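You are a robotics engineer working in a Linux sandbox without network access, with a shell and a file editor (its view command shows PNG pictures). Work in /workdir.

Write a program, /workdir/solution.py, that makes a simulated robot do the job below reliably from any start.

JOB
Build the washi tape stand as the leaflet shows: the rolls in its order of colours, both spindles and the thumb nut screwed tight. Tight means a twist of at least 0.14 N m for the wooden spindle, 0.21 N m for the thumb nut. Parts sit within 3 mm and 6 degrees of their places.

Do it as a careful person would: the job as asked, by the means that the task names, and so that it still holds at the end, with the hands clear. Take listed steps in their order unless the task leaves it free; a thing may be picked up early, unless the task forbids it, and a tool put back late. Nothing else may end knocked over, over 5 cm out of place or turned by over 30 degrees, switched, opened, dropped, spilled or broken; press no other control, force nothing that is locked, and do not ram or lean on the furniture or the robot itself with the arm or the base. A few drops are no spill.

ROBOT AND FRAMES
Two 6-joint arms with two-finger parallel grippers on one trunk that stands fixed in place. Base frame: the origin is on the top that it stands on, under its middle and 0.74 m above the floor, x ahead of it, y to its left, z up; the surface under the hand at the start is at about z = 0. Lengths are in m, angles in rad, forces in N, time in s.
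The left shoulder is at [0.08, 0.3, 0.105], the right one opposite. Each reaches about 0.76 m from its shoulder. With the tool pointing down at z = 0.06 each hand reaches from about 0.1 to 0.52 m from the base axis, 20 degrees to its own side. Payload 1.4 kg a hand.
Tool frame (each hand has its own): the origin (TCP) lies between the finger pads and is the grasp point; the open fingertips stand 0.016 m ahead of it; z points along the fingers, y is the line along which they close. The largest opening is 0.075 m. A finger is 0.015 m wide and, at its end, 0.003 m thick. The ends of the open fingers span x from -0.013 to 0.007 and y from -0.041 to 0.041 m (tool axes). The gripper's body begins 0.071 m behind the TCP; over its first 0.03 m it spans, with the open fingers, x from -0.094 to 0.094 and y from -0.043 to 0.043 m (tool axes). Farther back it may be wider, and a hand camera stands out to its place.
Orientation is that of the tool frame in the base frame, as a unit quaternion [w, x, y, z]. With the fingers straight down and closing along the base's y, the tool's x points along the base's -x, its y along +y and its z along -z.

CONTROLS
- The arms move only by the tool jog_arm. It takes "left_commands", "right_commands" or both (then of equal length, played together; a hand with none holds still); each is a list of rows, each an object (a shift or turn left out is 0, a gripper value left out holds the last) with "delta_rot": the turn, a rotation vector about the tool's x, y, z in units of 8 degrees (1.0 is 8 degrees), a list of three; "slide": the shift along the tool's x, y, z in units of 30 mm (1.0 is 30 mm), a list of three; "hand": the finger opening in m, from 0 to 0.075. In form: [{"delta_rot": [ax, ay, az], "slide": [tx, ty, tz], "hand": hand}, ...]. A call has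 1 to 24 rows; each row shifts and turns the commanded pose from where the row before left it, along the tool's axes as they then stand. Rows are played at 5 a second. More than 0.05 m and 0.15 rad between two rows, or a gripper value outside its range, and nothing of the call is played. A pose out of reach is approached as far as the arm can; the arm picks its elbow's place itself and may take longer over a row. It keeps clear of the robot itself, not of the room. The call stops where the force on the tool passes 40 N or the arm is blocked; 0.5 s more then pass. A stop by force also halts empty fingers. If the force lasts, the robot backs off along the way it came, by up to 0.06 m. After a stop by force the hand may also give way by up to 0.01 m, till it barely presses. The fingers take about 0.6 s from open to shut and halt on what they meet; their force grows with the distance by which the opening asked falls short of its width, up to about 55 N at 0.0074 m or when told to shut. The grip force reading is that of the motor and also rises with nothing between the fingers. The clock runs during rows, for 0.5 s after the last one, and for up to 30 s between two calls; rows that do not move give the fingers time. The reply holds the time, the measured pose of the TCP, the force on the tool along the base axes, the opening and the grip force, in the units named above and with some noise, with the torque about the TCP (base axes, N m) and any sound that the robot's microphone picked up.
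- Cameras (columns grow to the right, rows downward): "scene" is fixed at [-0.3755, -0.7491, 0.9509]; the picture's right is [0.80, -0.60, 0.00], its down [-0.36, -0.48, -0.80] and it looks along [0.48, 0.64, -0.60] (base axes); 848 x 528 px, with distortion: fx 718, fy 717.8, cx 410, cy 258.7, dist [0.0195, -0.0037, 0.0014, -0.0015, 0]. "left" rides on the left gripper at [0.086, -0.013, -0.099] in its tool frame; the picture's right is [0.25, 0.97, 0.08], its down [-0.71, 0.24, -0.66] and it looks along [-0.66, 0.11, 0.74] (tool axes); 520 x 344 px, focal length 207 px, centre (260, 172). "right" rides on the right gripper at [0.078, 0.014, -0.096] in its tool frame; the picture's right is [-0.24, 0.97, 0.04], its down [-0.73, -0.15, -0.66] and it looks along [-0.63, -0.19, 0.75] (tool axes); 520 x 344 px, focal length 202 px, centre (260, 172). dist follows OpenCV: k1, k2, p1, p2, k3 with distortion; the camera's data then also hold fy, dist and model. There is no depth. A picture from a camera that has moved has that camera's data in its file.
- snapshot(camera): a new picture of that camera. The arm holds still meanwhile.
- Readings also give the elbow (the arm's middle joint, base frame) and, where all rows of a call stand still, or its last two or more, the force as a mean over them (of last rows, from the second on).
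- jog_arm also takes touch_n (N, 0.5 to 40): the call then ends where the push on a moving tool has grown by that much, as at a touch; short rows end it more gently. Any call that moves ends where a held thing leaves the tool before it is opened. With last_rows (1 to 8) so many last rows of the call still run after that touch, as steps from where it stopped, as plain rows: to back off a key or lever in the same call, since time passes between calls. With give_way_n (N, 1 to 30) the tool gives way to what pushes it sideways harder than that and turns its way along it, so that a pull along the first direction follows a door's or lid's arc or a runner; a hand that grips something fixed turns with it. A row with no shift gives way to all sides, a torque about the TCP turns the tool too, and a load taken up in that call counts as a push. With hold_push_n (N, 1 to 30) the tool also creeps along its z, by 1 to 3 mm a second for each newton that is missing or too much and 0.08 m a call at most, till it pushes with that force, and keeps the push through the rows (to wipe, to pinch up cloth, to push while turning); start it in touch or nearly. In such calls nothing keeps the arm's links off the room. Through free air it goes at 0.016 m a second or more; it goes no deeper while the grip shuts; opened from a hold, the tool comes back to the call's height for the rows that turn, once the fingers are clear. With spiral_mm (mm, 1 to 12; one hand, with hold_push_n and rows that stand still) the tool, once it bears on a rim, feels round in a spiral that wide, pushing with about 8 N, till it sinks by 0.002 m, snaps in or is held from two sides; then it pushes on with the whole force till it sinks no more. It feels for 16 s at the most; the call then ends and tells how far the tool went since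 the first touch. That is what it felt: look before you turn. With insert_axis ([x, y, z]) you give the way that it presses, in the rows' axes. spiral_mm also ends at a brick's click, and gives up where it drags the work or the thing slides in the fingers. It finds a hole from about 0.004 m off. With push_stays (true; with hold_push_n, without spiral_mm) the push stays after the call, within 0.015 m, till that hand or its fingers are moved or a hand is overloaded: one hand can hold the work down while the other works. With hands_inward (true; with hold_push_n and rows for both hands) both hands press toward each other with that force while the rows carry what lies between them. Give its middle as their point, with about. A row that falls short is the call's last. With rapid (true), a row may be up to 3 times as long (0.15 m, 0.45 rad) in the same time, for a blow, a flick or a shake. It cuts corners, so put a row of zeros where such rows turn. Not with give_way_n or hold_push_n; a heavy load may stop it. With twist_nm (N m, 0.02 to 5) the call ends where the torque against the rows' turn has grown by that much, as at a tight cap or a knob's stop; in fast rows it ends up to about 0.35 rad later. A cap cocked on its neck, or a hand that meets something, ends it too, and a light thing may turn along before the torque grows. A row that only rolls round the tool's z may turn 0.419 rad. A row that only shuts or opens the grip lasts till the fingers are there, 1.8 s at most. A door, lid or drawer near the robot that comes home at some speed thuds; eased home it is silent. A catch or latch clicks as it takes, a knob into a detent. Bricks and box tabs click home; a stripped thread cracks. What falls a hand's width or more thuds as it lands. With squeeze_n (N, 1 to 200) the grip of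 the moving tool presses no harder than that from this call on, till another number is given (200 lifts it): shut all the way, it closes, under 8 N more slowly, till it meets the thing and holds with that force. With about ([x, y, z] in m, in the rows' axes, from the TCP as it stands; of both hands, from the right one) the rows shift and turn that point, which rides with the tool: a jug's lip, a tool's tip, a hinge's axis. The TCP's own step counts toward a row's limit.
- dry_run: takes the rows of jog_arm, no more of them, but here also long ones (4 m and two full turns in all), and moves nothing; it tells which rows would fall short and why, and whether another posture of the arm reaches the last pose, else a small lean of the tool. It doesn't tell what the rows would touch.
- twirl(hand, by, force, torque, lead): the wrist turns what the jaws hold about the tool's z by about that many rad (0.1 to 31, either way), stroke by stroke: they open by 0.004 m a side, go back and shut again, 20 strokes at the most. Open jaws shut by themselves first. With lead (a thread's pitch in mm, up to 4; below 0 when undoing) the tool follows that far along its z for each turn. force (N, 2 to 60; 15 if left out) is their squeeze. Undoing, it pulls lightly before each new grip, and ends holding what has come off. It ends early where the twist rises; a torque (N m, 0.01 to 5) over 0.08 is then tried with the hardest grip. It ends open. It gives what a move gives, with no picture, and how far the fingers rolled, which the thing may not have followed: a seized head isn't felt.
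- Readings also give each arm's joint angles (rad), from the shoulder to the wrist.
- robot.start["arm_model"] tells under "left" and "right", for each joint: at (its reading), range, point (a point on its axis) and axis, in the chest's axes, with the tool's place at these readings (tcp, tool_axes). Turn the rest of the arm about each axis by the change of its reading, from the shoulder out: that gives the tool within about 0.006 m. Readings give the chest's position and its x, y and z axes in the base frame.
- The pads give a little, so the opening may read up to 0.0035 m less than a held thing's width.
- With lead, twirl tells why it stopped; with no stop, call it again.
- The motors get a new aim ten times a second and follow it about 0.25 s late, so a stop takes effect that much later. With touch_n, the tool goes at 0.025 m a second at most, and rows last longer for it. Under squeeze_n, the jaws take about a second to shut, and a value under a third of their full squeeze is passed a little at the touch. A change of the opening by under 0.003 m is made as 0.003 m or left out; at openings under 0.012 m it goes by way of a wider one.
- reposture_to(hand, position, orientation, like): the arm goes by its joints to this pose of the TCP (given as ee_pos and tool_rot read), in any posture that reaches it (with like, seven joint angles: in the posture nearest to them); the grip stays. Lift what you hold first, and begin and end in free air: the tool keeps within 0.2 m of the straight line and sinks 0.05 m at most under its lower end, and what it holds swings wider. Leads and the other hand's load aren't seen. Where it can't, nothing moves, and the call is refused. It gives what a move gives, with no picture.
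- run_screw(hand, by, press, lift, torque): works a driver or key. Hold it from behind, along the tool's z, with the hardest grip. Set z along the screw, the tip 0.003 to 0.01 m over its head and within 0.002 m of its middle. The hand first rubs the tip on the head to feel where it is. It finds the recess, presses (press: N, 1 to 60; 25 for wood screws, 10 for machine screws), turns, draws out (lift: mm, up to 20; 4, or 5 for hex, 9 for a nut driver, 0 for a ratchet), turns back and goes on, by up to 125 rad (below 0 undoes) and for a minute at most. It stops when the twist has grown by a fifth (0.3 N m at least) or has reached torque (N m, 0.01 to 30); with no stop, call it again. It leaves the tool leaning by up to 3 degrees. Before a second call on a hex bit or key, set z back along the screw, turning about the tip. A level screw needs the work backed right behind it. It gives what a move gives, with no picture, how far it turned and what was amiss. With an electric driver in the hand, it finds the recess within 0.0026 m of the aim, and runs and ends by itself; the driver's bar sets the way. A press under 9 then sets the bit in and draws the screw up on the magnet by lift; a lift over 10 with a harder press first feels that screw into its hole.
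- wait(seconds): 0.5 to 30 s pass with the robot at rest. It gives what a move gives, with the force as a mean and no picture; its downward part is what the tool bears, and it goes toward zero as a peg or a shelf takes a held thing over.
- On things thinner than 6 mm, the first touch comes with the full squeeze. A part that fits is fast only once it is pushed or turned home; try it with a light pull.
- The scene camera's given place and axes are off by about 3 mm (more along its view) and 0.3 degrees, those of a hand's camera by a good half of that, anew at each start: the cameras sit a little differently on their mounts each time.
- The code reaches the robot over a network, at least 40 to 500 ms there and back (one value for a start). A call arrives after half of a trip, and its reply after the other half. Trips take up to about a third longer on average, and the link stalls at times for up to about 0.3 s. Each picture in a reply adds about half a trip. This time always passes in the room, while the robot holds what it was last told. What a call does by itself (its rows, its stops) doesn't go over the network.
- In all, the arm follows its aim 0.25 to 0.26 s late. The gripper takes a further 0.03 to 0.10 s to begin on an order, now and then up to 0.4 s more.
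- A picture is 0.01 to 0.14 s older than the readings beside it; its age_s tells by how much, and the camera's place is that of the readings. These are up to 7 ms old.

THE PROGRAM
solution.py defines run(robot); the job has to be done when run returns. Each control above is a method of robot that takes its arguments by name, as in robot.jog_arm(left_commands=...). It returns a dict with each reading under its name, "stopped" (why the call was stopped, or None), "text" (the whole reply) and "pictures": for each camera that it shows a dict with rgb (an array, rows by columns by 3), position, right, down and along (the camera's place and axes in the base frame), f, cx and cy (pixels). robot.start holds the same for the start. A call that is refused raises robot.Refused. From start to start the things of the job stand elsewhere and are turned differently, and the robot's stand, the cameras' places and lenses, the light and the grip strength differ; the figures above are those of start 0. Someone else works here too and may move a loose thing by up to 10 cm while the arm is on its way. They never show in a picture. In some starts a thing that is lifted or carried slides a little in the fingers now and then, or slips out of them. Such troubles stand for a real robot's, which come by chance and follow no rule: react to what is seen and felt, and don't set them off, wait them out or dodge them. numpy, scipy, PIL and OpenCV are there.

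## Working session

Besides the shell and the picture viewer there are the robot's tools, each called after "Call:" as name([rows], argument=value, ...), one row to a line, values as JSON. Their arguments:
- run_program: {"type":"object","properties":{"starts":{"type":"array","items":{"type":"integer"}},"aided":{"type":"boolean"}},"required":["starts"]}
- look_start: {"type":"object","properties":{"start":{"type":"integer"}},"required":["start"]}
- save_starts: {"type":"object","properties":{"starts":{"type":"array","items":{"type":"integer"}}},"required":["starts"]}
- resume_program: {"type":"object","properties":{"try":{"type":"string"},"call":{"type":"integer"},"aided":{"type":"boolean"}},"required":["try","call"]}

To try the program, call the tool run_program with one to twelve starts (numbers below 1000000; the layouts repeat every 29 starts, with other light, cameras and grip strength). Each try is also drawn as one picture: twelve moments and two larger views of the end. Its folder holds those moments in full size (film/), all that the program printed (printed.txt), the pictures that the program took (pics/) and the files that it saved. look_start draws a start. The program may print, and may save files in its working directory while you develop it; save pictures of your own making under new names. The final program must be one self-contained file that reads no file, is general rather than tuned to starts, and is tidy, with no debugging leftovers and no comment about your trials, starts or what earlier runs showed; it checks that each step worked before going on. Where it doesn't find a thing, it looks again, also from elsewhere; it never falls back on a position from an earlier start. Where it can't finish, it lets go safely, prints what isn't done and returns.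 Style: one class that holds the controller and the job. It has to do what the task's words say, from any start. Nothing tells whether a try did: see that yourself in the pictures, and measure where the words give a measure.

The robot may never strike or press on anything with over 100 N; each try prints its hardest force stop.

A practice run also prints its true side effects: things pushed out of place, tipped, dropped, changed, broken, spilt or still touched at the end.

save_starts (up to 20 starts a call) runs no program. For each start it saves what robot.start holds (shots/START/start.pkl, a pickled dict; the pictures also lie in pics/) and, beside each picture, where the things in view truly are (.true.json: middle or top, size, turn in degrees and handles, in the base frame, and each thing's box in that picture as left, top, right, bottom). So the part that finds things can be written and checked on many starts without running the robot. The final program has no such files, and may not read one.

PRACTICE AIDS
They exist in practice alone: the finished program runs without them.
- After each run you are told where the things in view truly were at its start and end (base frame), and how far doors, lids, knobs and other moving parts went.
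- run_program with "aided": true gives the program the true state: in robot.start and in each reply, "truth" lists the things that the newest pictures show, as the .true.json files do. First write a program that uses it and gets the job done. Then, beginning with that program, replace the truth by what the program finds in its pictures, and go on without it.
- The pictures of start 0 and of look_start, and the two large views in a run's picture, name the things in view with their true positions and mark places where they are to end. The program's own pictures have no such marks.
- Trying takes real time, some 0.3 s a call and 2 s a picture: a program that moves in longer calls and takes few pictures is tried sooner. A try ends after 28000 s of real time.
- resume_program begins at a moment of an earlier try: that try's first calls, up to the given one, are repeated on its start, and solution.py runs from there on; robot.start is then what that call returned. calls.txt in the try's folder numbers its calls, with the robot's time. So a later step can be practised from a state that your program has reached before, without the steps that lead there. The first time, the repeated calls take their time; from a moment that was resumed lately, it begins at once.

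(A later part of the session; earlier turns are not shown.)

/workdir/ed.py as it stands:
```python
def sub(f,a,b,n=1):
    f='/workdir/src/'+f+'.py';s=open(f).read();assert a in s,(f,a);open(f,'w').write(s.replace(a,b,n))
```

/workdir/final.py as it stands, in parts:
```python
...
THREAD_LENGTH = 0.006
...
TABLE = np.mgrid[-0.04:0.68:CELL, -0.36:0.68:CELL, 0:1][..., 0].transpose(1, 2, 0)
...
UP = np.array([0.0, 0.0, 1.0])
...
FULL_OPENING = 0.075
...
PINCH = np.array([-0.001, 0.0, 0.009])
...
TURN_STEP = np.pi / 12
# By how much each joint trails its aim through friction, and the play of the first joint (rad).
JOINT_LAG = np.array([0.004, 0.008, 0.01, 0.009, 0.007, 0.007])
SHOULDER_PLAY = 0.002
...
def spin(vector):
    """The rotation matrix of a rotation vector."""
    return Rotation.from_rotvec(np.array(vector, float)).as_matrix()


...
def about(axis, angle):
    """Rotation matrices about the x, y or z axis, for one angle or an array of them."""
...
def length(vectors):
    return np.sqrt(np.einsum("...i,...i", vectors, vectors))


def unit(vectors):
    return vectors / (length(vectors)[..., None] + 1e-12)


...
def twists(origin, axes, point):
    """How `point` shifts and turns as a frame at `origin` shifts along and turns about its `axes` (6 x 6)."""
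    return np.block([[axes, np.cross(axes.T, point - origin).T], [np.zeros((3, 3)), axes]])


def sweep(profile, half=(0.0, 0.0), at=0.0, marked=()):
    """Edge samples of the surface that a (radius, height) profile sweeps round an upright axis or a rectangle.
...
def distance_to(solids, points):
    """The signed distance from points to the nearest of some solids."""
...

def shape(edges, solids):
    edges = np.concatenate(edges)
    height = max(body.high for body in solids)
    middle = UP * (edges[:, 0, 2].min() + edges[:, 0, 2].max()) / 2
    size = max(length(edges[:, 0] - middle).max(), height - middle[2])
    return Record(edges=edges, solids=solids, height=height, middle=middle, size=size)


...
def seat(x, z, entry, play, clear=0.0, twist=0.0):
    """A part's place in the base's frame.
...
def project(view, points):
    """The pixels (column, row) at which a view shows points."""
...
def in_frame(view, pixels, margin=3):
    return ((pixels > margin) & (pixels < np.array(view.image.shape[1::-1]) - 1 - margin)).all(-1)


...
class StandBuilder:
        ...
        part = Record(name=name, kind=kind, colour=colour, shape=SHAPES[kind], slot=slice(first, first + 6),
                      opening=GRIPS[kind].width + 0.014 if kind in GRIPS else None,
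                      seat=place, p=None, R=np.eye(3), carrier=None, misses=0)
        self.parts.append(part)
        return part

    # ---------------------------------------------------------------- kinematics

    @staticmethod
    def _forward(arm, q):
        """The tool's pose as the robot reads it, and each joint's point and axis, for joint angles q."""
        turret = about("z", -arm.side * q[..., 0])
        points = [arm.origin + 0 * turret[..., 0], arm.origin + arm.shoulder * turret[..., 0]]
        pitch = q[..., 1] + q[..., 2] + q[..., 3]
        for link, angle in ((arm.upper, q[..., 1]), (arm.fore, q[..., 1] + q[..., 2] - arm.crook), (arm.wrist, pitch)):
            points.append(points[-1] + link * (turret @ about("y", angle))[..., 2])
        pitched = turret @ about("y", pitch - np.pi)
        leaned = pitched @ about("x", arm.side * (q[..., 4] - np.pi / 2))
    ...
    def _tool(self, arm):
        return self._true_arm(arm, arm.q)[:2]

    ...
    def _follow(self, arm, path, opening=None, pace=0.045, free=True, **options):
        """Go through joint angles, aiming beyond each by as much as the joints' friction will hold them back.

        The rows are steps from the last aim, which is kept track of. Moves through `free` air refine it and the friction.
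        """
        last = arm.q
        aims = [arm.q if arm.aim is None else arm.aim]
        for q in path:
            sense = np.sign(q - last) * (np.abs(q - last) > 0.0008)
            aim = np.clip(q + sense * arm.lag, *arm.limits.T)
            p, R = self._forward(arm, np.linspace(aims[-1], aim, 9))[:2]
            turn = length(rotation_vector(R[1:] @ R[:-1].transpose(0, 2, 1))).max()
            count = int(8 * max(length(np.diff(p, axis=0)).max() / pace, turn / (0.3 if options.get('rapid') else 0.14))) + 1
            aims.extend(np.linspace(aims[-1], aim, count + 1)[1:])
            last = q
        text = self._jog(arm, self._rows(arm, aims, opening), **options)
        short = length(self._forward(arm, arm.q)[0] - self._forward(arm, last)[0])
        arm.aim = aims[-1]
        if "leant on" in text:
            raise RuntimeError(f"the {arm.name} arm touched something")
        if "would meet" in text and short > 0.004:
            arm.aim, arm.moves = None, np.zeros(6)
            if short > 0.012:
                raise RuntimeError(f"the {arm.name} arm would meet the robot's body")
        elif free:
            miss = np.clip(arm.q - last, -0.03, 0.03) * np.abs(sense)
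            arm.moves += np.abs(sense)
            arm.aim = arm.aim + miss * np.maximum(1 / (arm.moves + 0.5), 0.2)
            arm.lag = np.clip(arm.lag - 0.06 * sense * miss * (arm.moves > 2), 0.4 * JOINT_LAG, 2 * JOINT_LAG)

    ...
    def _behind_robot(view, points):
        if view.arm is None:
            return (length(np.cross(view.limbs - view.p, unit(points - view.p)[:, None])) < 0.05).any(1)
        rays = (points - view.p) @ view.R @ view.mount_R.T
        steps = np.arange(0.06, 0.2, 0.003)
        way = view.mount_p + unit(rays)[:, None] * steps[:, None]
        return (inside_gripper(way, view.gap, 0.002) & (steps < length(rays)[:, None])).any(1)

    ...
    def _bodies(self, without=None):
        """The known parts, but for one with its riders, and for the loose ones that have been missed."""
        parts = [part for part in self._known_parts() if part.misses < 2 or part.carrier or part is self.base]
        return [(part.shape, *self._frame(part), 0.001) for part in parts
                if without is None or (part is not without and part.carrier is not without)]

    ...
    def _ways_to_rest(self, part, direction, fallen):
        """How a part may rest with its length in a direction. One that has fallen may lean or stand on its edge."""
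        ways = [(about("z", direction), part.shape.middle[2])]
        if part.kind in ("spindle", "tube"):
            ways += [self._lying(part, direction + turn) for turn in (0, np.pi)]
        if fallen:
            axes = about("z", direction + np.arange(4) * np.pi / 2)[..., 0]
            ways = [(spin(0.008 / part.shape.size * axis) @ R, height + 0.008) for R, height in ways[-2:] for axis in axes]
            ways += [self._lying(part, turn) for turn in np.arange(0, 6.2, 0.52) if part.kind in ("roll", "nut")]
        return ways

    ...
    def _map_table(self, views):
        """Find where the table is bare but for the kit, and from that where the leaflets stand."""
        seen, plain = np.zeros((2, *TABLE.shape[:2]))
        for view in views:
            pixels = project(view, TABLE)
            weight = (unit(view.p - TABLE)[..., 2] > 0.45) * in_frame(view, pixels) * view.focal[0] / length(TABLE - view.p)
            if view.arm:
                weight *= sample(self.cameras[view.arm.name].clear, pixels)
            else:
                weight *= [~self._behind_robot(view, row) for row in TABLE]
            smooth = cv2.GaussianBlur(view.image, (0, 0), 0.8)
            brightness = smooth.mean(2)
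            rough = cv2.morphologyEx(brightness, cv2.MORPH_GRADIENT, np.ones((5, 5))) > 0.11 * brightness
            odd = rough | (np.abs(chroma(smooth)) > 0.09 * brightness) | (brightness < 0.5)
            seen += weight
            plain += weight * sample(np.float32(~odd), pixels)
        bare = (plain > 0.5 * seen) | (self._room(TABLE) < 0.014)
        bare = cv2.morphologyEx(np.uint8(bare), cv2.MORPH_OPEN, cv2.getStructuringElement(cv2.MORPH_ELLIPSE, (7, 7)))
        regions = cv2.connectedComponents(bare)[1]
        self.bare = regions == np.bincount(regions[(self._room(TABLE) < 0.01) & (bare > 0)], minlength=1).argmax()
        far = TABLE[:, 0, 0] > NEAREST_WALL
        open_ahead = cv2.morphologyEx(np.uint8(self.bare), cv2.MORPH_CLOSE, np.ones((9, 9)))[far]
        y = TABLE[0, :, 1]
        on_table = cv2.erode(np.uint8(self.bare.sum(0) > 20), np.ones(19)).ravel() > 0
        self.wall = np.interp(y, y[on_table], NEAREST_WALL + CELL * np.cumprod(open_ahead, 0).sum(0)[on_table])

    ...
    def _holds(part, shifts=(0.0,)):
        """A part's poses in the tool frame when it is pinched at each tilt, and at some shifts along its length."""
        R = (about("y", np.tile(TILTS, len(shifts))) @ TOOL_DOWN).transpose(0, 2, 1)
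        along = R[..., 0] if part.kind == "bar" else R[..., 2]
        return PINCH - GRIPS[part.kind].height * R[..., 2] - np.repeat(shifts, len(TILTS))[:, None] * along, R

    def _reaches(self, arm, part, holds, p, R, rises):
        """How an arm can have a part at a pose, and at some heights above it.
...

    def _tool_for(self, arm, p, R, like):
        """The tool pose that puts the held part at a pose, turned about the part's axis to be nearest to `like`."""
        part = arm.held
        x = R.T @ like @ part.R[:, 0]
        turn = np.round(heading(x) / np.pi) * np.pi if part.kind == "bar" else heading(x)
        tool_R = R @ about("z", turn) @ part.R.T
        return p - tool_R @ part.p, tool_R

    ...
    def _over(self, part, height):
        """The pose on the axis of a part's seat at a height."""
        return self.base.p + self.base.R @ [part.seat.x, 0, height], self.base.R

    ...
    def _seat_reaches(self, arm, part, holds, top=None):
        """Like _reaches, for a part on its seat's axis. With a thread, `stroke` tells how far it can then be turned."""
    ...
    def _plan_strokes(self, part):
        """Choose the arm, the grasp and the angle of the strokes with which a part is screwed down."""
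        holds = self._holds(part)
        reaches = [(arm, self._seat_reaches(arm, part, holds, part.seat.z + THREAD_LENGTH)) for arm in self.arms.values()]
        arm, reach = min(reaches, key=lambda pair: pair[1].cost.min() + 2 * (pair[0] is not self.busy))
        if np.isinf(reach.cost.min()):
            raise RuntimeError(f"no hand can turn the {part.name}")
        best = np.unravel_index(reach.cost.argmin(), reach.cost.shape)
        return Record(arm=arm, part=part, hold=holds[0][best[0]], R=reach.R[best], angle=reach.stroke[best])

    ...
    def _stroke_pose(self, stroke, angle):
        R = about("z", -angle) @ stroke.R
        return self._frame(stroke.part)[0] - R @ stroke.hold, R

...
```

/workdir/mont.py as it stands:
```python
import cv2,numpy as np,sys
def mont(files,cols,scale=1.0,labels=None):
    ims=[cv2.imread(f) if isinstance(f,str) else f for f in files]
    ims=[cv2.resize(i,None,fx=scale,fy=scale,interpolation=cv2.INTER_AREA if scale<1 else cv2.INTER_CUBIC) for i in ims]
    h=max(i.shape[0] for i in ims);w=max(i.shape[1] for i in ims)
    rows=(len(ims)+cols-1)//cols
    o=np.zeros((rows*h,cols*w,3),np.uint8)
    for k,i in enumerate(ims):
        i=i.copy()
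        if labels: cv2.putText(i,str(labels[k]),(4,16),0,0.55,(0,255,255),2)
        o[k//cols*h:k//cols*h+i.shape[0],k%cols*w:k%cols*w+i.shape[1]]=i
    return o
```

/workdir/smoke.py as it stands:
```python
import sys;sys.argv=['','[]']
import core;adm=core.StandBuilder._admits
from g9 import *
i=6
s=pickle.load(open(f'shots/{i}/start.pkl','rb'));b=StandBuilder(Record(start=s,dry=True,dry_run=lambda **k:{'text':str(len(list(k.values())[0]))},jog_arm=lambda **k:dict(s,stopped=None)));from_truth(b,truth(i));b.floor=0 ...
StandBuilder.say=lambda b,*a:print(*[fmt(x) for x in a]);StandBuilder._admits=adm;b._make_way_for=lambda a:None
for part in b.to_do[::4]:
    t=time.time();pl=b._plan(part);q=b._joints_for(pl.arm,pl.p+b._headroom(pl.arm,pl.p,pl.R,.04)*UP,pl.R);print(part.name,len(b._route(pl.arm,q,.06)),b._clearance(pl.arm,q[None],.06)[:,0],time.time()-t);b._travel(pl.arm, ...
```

```bash
cd /workdir && sed -n '/PART thumb nut/,$p' runs/035_start222/out.txt | cut -c1-150; sed -n '/PART right spindle/,/PART brass/p' runs/035_start222/out.txt | cut -c1-150;  sed -n '/PART right spindle/,/PART brass/p' runs/035_start226/out.txt | cut -c1-150
```

```text
#537 998s == PART thumb nut
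#537 998s plan thumb nut left cost 2.84 0.88 1.75 tilt -7.00 0 via None
#540 1005s  look 7 base None ()
#542 1006s  look 7 base None ()
#547 1012s seized 27.00 [-0.5 -0.0 18.9] [-0.20 -0.20 0.50]
#551 1020s DROPPED thumb nut [268.8 36.6 42.0]
#551 1020s SETBACK RuntimeError('practice drop')
#553 1023s == STEP again thumb nut
#561 1036s find thumb nut 4 -0.04 [315.6 -222.8 13.8] [0.68 0.74 -0.00]
#588 1090s find thumb nut 17 -0.15 [315.6 -222.8 13.8] [0.68 0.74 -0.00]
#615 1166s find thumb nut 30 -0.06 [659.4 -149.7 6.5] [0.32 0.19 0.93]
#615 1166s AGAIN thumb nut False (([216.0 36.0 4.0] 180))
#615 1166s SETBACK RuntimeError('the thumb nut cannot be found')
#617 1198s == STEP again thumb nut
#644 1246s find thumb nut 13 0.03 [256.0 330.9 13.8] [-0.99 0.11 0.00]
#671 1311s find thumb nut 26 2.10 [222.3 43.2 0.0] [0.00 -0.00 1.00]
#671 1311s AGAIN thumb nut ([222.3 43.2 9.0] 0.01) (([216.0 36.0 4.0] 180))
#671 1311s == STEP again yellow roll
#680 1360s find yellow roll 4 1.06 [210.3 78.7 -0.0] [-0.00 0.00 1.00]
#680 1360s AGAIN yellow roll ([210.3 78.7 7.5] 0.01) (([204.0 74.0 4.0] 0))
#680 1360s plan thumb nut left cost 2.89 0.83 1.89 tilt -7.00 0 via None
#682 1372s  look 10 base 0.90 ()
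#684 1373s  look 9 base 0.88 ()
#687 1377s seized 26.60 [0.2 0.0 19.3] [0.2 0.3 2.9]
#689 1379s  look 10 base 0.79 () held 0.86 [-0.6 -0.3 19.8] [-6.1 -0.2]
#691 1381s  look 8 base None ((brass  0.52)) held 0.78 [-1.4 -0.8 21.4] [-5.8 -0.1]
#694 1385s set down [140.3 -55.5 -2.0] [-0.00 0.00 1.00] [-1.9 1.3 0.2]
#695 1386s OK thumb nut 2 True (T [137.0 -60.0 -3.0] 131 180)
MEM 440 CPU 392
#70 152s == PART right spindle
#70 152s plan right spindle right cost 9.29 0.77 2.38 tilt -100.00 0 via ([0.41 -0.19 0.01] 0.00)
#74 168s  look 3 base None ()
#76 170s  look 3 base None ()
#82 177s seized 27.00 [47.8 0.0 1.7] [-0.60 -0.20 0.30]
#86 185s DROPPED right spindle [252.9 33.0 50.8]
#86 185s SETBACK RuntimeError('practice drop')
#88 188s == STEP again right spindle
#96 198s find right spindle 4 1.14 [252.6 29.9 14.0] [-0.47 0.89 0.00]
#96 198s AGAIN right spindle ([235.6 62.2 14.0] 89.99) (([229.0 57.0 14.0] 86) ([214.0 -10.0 11.0] 90))
#96 198s plan right spindle left cost 7.68 0.59 2.49 tilt 45.00 0 via ([0.16 0.12 0.00] 1.00)
#99 224s  look 8 base 0.69 ()
#101 226s  look 3 base 0.18 ((base 0.18) (right  0.38))
#101 226s SETBACK RuntimeError('the right spindle is not where it was')
#103 229s == STEP again right spindle
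#111 243s find right spindle 4 1.25 [255.1 28.2 14.0] [-0.51 0.86 -0.00]
#111 243s AGAIN right spindle ([236.4 59.5 14.0] 90.01) (([229.0 57.0 14.0] 86) ([214.0 -10.0 11.0] 90))
#111 243s plan right spindle left cost 7.18 0.41 2.39 tilt 45.00 0 via ([0.16 0.12 0.00] 1.00)
#113 267s  look 9 base 0.71 ()
#115 269s  look 6 base 0.35 ((base 0.35) (right  0.44))
#120 276s seized 27.00 [-36.2 -0.0 44.3] [0.30 0.90 -0.20]
#122 277s  look 6 base 0.53 ((base 0.53) (green  0.00) (yellow 0.56)) held 0.78 [-38.0 0.3 42.6] [39.1 -0.1]
#124 282s  look 4 base None () held 0.91 [-38.1 0.7 43.0] [38.5 -0.5]
#127 286s set down [139.5 -119.5 -0.5] [0.00 0.00 1.00] [0.70 -1.00 0.20]
#128 287s OK right spindle 2 True (T [134.0 -126.0 -3.0] 19 0)
#128 287s == PART brass tube
#67 163s == PART right spindle
#67 163s plan right spindle left cost 9.37 0.31 3.12 tilt -60.00 0 via ([0.16 -0.17 0.00] 1.00)
#69 174s  look 5 base None ()
#71 176s  look 5 base None ()
#75 181s seized 26.90 [43.4 -0.0 33.5] [0.90 0.70 -0.40]
#80 192s DROPPED right spindle [443.6 318.8 47.4]
#80 192s SETBACK RuntimeError('practice drop')
#82 194s == STEP again right spindle
#90 207s find right spindle 4 1.02 [451.6 326.4 14.0] [-0.46 -0.89 0.00]
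#90 207s AGAIN right spindle ([434.8 294.0 14.0] 89.99) (([431.0 295.0 12.0] 79) ([145.0 -101.0 6.0] 90))
#90 207s plan right spindle left cost 9.75 0.57 2.19 tilt 60.00 0 via ([0.16 -0.17 0.00] 1.00)
#92 223s  look 1 base None ((right  0.33))
#92 223s SETBACK RuntimeError('the right spindle is not where it was')
#94 226s == STEP again right spindle
#102 238s find right spindle 4 0.93 [450.5 325.4 14.0] [-0.45 -0.89 0.00]
#102 238s AGAIN right spindle ([434.2 292.8 14.0] 89.99) (([431.0 295.0 12.0] 79) ([145.0 -101.0 6.0] 90))
#102 238s plan right spindle left cost 10.14 0.44 2.15 tilt 52.00 0 via ([0.16 -0.17 0.00] 1.00)
#104 254s  look 1 base None ((right  0.31))
#106 255s  look 1 base None ((right  0.25))
#112 262s seized 26.90 [-39.7 -0.0 39.7] [-0.40 0.30 0.60]
#114 264s  look 1 base None ((right  0.25)) held 0.25 [-39.6 -0.0 39.7] [45.1 0.0]
#115 264s  look 1 base None ((right  0.29)) held 0.29 [-39.6 -0.0 39.7] [45.1 0.0]
#116 264s  look 1 base None ((right  0.60)) held 0.60 [-39.5 -0.0 39.7] [45.1 0.0]
#119 273s  look 4 base None ((right  0.49)) held 0.49 [-39.5 -0.0 39.7] [45.1 0.0]
#120 273s  look 4 base None ((right  0.49)) held 0.49 [-39.5 -0.0 39.8] [45.1 0.0]
#121 273s  look 4 base None ((right  0.51)) held 0.51 [-39.5 -0.0 39.8] [45.1 0.0]
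#124 278s set down [107.5 -9.3 13.8] [0.88 0.48 -0.00] [0.2 -0.3 1.2]
#125 279s OK right spindle 2 True (T [141.0 10.0 -10.0] 119 90)
#125 279s == PART brass tube
```

```bash
cd /workdir && cat build.py; wc -l final.py; for f in src/*.py; do grep -v '#D' $f | awk -v f=$f 'length>120{print f": "$0}'; done
```

```text
import glob,sys,ast,inspect,re,builtins,textwrap
src=''.join(open(f).read() for f in sorted(glob.glob('/workdir/src/*.py')))
open('/workdir/core.py','w').write(src)
final=''.join(l for l in src.splitlines(True) if not l.rstrip().endswith('#D'))
open('/workdir/final.py','w').write(final)
ns={};exec(final,ns);C=ns['StandBuilder'];tree=ast.parse(final)
stored={n.attr for n in ast.walk(tree) if isinstance(n,ast.Attribute) and isinstance(n.ctx,ast.Store)}
for n in ast.walk(tree):
    if isinstance(n,ast.Attribute) and isinstance(n.value,ast.Name) and n.value.id=='self' and not hasattr(C,n.attr) and n.attr not in stored: print('no attr',n.attr,n.lineno)
    if isinstance(n,ast.Call):
        f=None
        if isinstance(n.func,ast.Attribute) and isinstance(n.func.value,ast.Name) and n.func.value.id=='self': f=getattr(C.__new__(C),n.func.attr,None)
        elif isinstance(n.func,ast.Name) and inspect.isfunction(ns.get(n.func.id)): f=ns[n.func.id]
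        if f:
            k=sum(2 if isinstance(a,ast.Starred) else 1 for a in n.args)
            try: inspect.signature(f).bind(*range(k),**{w.arg:0 for w in n.keywords if w.arg})
            except TypeError as e: print('call',n.lineno,ast.unparse(n.func),e)
for fn in [n for n in ast.walk(tree) if isinstance(n,ast.FunctionDef) and n.col_offset<=4]:
    bound={n.id for n in ast.walk(fn) if isinstance(n,ast.Name) and not isinstance(n.ctx,ast.Load)}|{n.arg for n in ast.walk(fn) if isinstance(n,ast.arg)}|{n.name for n in ast.walk(fn) if isinstance(n,(ast.FunctionDef,ast.ExceptHandler)) and n is not fn}
    used={n.id for n in ast.walk(fn) if isinstance(n,ast.Name) and isinstance(n.ctx,ast.Load)}
    for x in used-bound-set(ns)-set(dir(builtins)): print('undefined',x,'in',fn.name)
    for x in bound-used-{'_',None}: print('unused',x,'in',fn.name)
for name in [k for k in list(ns)+list(C.__dict__) if not k.startswith('__')]:
    if len(re.findall(r'\b'+name+r'\b',final))<2 and name!='run': print('unused name',name)
1846 final.py
src/a_head.py: TILTS = np.radians([way * tilt for tilt in (0, 7, 14, 21, 28, 35, 45, 52, 60, 70, 80, 90, 100, 115) for way in (1, -1)][1:])
src/a_head.py:     return sweep([(radius - 0.001, bottom), (radius, bottom), (radius, top), (radius - 0.001, top)], half, marked=marked)
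src/b_ctrl.py:                      q=q, aim=None, moves=np.zeros(6), lag=JOINT_LAG, play=0.0, gap=FULL_OPENING, twist=0.0, pull=0.0, held=None)
src/b_ctrl.py:         axes = [-arm.side * turret[..., 2], *[turret[..., 1]] * 3, arm.side * pitched[..., 0], arm.side * leaned[..., 2]]
src/b_ctrl.py:         return [part for part in self.parts if part.p is not None and (part.carrier is not self.base or self.base.p is not None)]
src/b_ctrl.py:         The rows are steps from the last aim, which is kept track of. Moves through `free` air refine it and the friction.
src/b_ctrl.py:             count = int(8 * max(length(np.diff(p, axis=0)).max() / pace, turn / (0.3 if options.get('rapid') else 0.14))) + 1
src/c_see.py:         clear = in_frame(camera, pixels) & ~self._behind_robot(camera, camera.p + rays.reshape(-1, 3)).reshape(rays.shape[:2])
src/c_see.py:             near = ~hidden & (length(middle) ** 2 - np.maximum(np.sum(middle * rays, 1), 0) ** 2 < (body.size + 0.002) ** 2)
src/d_find.py:                 cv2.fillConvexPoly(unknown, cv2.convexHull(np.int32(project(view, p + body.edges[:, 0] @ R.T) + 0.5)), 0)
src/d_find.py:             ways = [(spin(0.008 / part.shape.size * axis) @ R, height + 0.008) for R, height in ways[-2:] for axis in axes]
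src/d_find.py:             weight = (unit(view.p - TABLE)[..., 2] > 0.45) * in_frame(view, pixels) * view.focal[0] / length(TABLE - view.p)
src/d_find.py:         return np.min([distance_to(body.solids, (points + 0.007 * UP - p) @ R) for body, p, R, _ in self._bodies(without)], 0)
src/e_move.py:                 nearest[near] = np.minimum(nearest[near], distance_to(part.shape.solids, (points[near] - origin) @ axes))
src/e_move.py:         slopes = np.array([np.r_[across, np.cross(lever, across)]] + [np.r_[0, 0, 0, np.cross(line, across)] for line in lines])
src/g_carry.py:             ways = np.c_[twists(PINCH, np.eye(3), part.p) * [0.3 * slide, 0.0002, 0.3 * slide, 0.002, 15 * slide, 0.002],
src/h_mount.py:             return self._reaches(arm, part, holds, *self._over(part, height), (0, (top or part.seat.entry + 0.008) - height))
src/h_mount.py:         reaches = [(arm, self._seat_reaches(arm, part, holds, part.seat.z + THREAD_LENGTH)) for arm in self.arms.values()]
src/h_mount.py:         if length(self._tool(arm)[0] - self._stroke_pose(stroke, angle)[0]) > 0.012 or not -0.4 < angle < stroke.angle + 0.4:
```

```bash
cd /workdir && python3 - <<'EOF'
from ed import sub
sub('a_head','''TILTS = np.radians([way * tilt for tilt in (0, 7, 14, 21, 28, 35, 45, 52, 60, 70, 80, 90, 100, 115) for way in (1, -1)][1:])''',
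'''TILTS = np.radians(np.outer([0, 7, 14, 21, 28, 35, 45, 52, 60, 70, 80, 90, 100, 115], [1, -1]).ravel()[1:])''')
sub('a_head','''    return sweep([(radius - 0.001, bottom), (radius, bottom), (radius, top), (radius - 0.001, top)], half, marked=marked)''',
'''    """The edges of an upright cylinder or box."""
    profile = [(radius - 0.001, bottom), (radius, bottom), (radius, top), (radius - 0.001, top)]
    return sweep(profile, half, marked=marked)''')
sub('a_head','''def shape(edges, solids):
''','''def shape(edges, solids):
    """A kind of part: the edges by which it is seen, and the solids that take up its room."""
''')
sub('a_head','''# By how much each joint trails its aim through friction, and the play of the first joint (rad).
''','''# By how much each joint trails its aim through friction, the play of the first one (rad), and their stiffness.
''')
sub('b_ctrl','''gap=FULL_OPENING, twist=0.0, pull=0.0, held=None)''','''gap=FULL_OPENING,
                     twist=0.0, pull=0.0, held=None)''')
sub('b_ctrl','''        axes = [-arm.side * turret[..., 2], *[turret[..., 1]] * 3, arm.side * pitched[..., 0], arm.side * leaned[..., 2]]''',
'''        axes = [-arm.side * turret[..., 2], turret[..., 1], turret[..., 1], turret[..., 1],
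                arm.side * pitched[..., 0], arm.side * leaned[..., 2]]''')
sub('b_ctrl','''        return [part for part in self.parts if part.p is not None and (part''','''        return [part for part in self.parts
                if part.p is not None and (part''')
sub('b_ctrl','''        The rows are steps from the last aim, which is kept track of. Moves through `free` air refine it and the friction.''',
'''        Rows are steps from the last aim, which is kept track of. Moves through `free` air refine it and the friction.''')
sub('b_ctrl','''        last = arm.q
        aims =''','''        last, swing = arm.q, 0.3 if options.get("rapid") else 0.14
        aims =''')
sub('b_ctrl','''turn / (0.3 if options.get('rapid') else 0.14))) + 1''','''turn / swing)) + 1''')
sub('c_see','''        clear = in_frame(camera, pixels) & ~self._behind_robot(camera, camera.p + rays.reshape(-1, 3)).reshape(rays.shape[:2])
        clear = cv2.resize(cv2.erode(np.float32(clear), np.ones((9, 9))), None, fx=4, fy=4)''',
'''        covered = self._behind_robot(camera, camera.p + rays.reshape(-1, 3)).reshape(rays.shape[:2])
        clear = cv2.erode(np.float32(in_frame(camera, pixels) & ~covered), np.ones((9, 9)))
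        clear = cv2.resize(clear, None, fx=4, fy=4)''')
sub('c_see','''            near = ~hidden & (length(middle) ** 2 - np.maximum(np.sum(middle * rays, 1), 0) ** 2 < (body.size + 0.002) ** 2)''',
'''            ahead = np.maximum(np.sum(middle * rays, 1), 0)
            near = ~hidden & (length(middle) ** 2 - ahead ** 2 < (body.size + 0.002) ** 2)''')
sub('d_find','''                cv2.fillConvexPoly(unknown, cv2.convexHull(np.int32(project(view, p + body.edges[:, 0] @ R.T) + 0.5)), 0)''',
'''                pixels = np.int32(project(view, p + body.edges[:, 0] @ R.T) + 0.5)
                cv2.fillConvexPoly(unknown, cv2.convexHull(pixels), 0)''')
sub('d_find','''            axes = about("z", direction + np.arange(4) * np.pi / 2)[..., 0]
            ways = [(spin(0.008 / part.shape.size * axis) @ R, height + 0.008) for R, height in ways[-2:] for axis in axes]''',
'''            leans = spin(0.008 / part.shape.size * about("z", direction + np.arange(4) * np.pi / 2)[..., 0])
            ways = [(lean @ R, height + 0.008) for R, height in ways[-2:] for lean in leans]''')
sub('d_find','''            pixels = project(view, TABLE)
            weight = (unit(view.p - TABLE)[..., 2] > 0.45) * in_frame(view, pixels) * view.focal[0] / length(TABLE - view.p)''',
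'''            pixels, rays = project(view, TABLE), view.p - TABLE
            weight = (unit(rays)[..., 2] > 0.45) * in_frame(view, pixels) * view.focal[0] / length(rays)''')
sub('d_find','''        return np.min([distance_to(body.solids, (points + 0.007 * UP - p) @ R) for body, p, R, _ in self._bodies(without)], 0)''',
'''        return np.min([distance_to(body.solids, (points + 0.007 * UP - p) @ R)
                       for body, p, R, _ in self._bodies(without)], 0)''')
sub('e_move','''                nearest[near] = np.minimum(nearest[near], distance_to(part.shape.solids, (points[near] - origin) @ axes))''',
'''                local = (points[near] - origin) @ axes
                nearest[near] = np.minimum(nearest[near], distance_to(part.shape.solids, local))''')
sub('e_move','''        slopes = np.array([np.r_[across, np.cross(lever, across)]] + [np.r_[0, 0, 0, np.cross(line, across)] for line in lines])''',
'''        slopes = np.array([np.r_[across, np.cross(lever, across)]]
                          + [np.r_[0, 0, 0, np.cross(line, across)] for line in lines])''')
sub('e_move','''    def _tool_for(self, arm, p, R, like):''','''    @staticmethod
    def _tool_for(arm, p, R, like):''')
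sub('g_carry','''            ways = np.c_[twists(PINCH, np.eye(3), part.p) * [0.3 * slide, 0.0002, 0.3 * slide, 0.002, 15 * slide, 0.002],
                         np.r_[slide * UP @ self._tool(arm)[1], 0, 0, 0]]''',
'''            spread = [0.3 * slide, 0.0002, 0.3 * slide, 0.002, 15 * slide, 0.002]
            ways = np.c_[twists(PINCH, np.eye(3), part.p) * spread, np.r_[slide * UP @ self._tool(arm)[1], 0, 0, 0]]''')
sub('h_mount','''            return self._reaches(arm, part, holds, *self._over(part, height), (0, (top or part.seat.entry + 0.008) - height))''',
'''            rise = (top or part.seat.entry + 0.008) - height
            return self._reaches(arm, part, holds, *self._over(part, height), (0, rise))''')
sub('h_mount','''        holds = self._holds(part)
        reaches = [(arm, self._seat_reaches(arm, part, holds, part.seat.z + THREAD_LENGTH)) for arm in self.arms.values()]''',
'''        holds, top = self._holds(part), part.seat.z + THREAD_LENGTH
        reaches = [(arm, self._seat_reaches(arm, part, holds, top)) for arm in self.arms.values()]''')
sub('h_mount','''        if length(self._tool(arm)[0] - self._stroke_pose(stroke, angle)[0]) > 0.012 or not -0.4 < angle < stroke.angle + 0.4:''',
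'''        away = length(self._tool(arm)[0] - self._stroke_pose(stroke, angle)[0])
        if away > 0.012 or not -0.4 < angle < stroke.angle + 0.4:''')
EOF
python3 build.py; python3 smoke.py | tail -2; awk 'length>120' final.py; python3 -m pyflakes final.py 2>&1 | head; python3 -m pycodestyle --max-line-length=120 final.py 2>&1 | head; grep -n -B2 "# -----" final.py | head -50
python3 - <<'EOF'
import cv2,json,glob,numpy as np
from mont import mont
ims=[];names=[]
for i in (300,303,306,309,312,315,318,304):
    im=cv2.imread(f'shots/{i}/pics/000_left.png');ims.append(im);names.append(str(i))
cv2.imwrite('tmp/m1.jpg',mont(ims,4,.9,names))
EOF
```

```text
unused own in _relative_motion
plan thumb nut left cost 2.20 0.45 1.68 tilt 7.00 0 via None
thumb nut 3 [0.04 0.03 0.03  inf] 0.3907456398010254
python3.13: No module named pyflakes
python3.13: No module named pycodestyle
410-        return part
411-
412:    # ---------------------------------------------------------------- kinematics
--
488-        return q - self._joint_errors(arm, q - self._joint_errors(arm, q))
489-
490:    # ---------------------------------------------------------------- the filter
--
596-        self._set_doubt(part.slot, np.diag(np.square([part.seat.play, part.seat.play, 0.001, 0.005, 0.005, 0.005])))
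597-
598:    # ---------------------------------------------------------------- the controls
--
659-            arm.lag = np.clip(arm.lag - 0.06 * sense * miss * (arm.moves > 2), 0.4 * JOINT_LAG, 2 * JOINT_LAG)
660-
661:    # ---------------------------------------------------------------- seeing
--
918-
919-
920:    # ---------------------------------------------------------------- finding parts
--
1083-        return np.min([distance_to(body.solids, (points + 0.007 * UP - p) @ R)
1084-                       for body, p, R, _ in self._bodies(without)], 0)
1085:    # ---------------------------------------------------------------- moving
--
1233-        self._jog(arm, [{"hand": float(opening)}], **options)
1234-
1235:    # ---------------------------------------------------------------- grasping
--
1301-        self._grip(arm, part.opening)
1302-
1303:    # ---------------------------------------------------------------- looking round
--
1437-        return view.scores
1438-
1439:    # ---------------------------------------------------------------- fetching parts
--
1568-        raise RuntimeError(f"the {part.name} gets no nearer to its place")
1569-
1570:    # ---------------------------------------------------------------- mounting parts
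--
1790-        raise RuntimeError(f"the {part.name} does not get tight")
1791-
1792:    # ---------------------------------------------------------------- the job
```

View /workdir/tmp/m1.jpg

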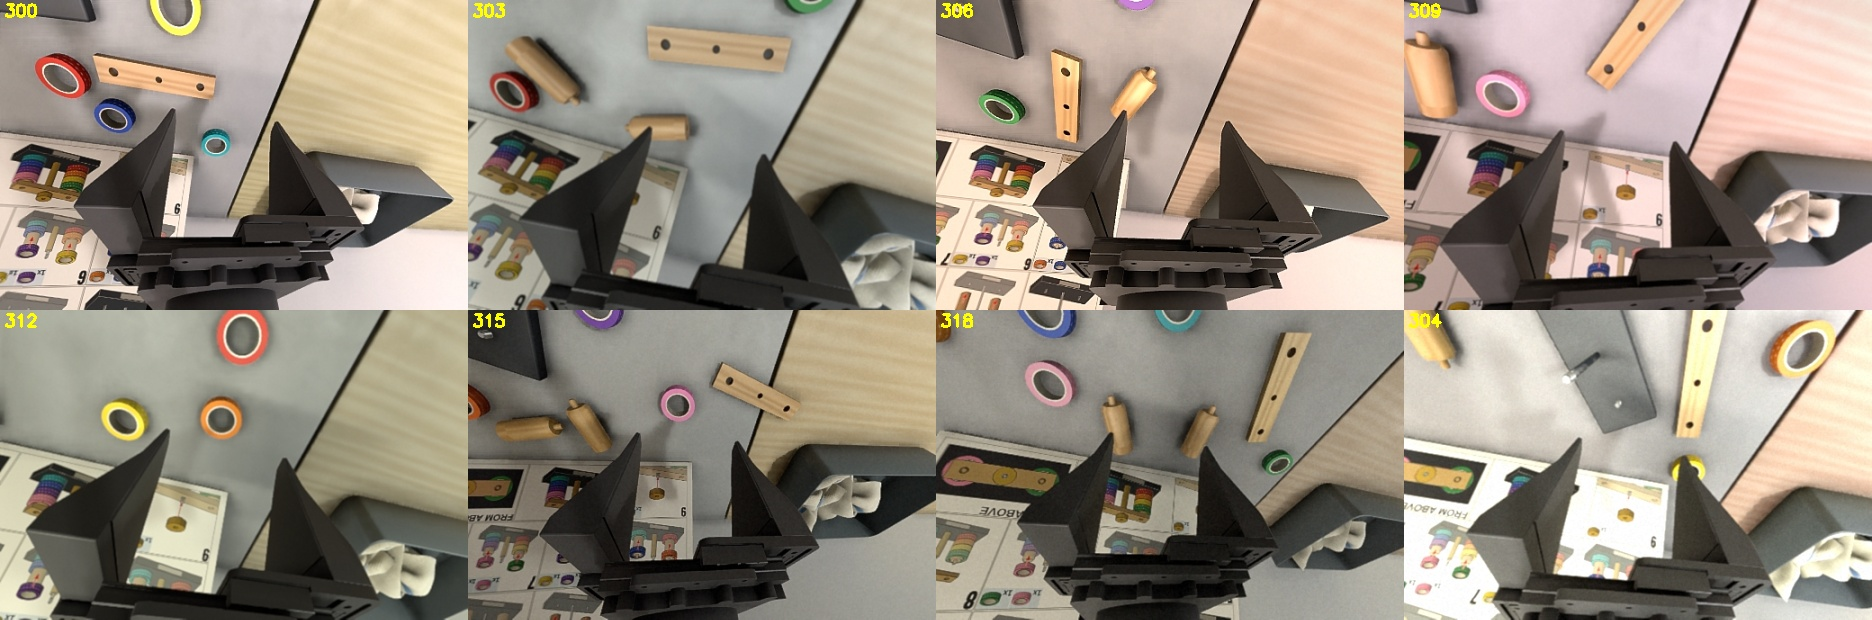

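```bash
cd /workdir && python3 - <<'EOF'
s=open('src/c_see.py').read().rstrip('\n')+'\n';open('src/c_see.py','w').write(s)
s=open('src/d_find.py').read().strip('\n');open('src/d_find.py','w').write('\n'+s+'\n\n')
EOF
python3 build.py; grep -n -B2 "# -----" final.py | sed -n 17,24p; cp full.py solution.py
```

```text
unused own in _relative_motion
917-        return view
918-
919:    # ---------------------------------------------------------------- finding parts
--
1083-                       for body, p, R, _ in self._bodies(without)], 0)
1084-
1085:    # ---------------------------------------------------------------- moving
--
```

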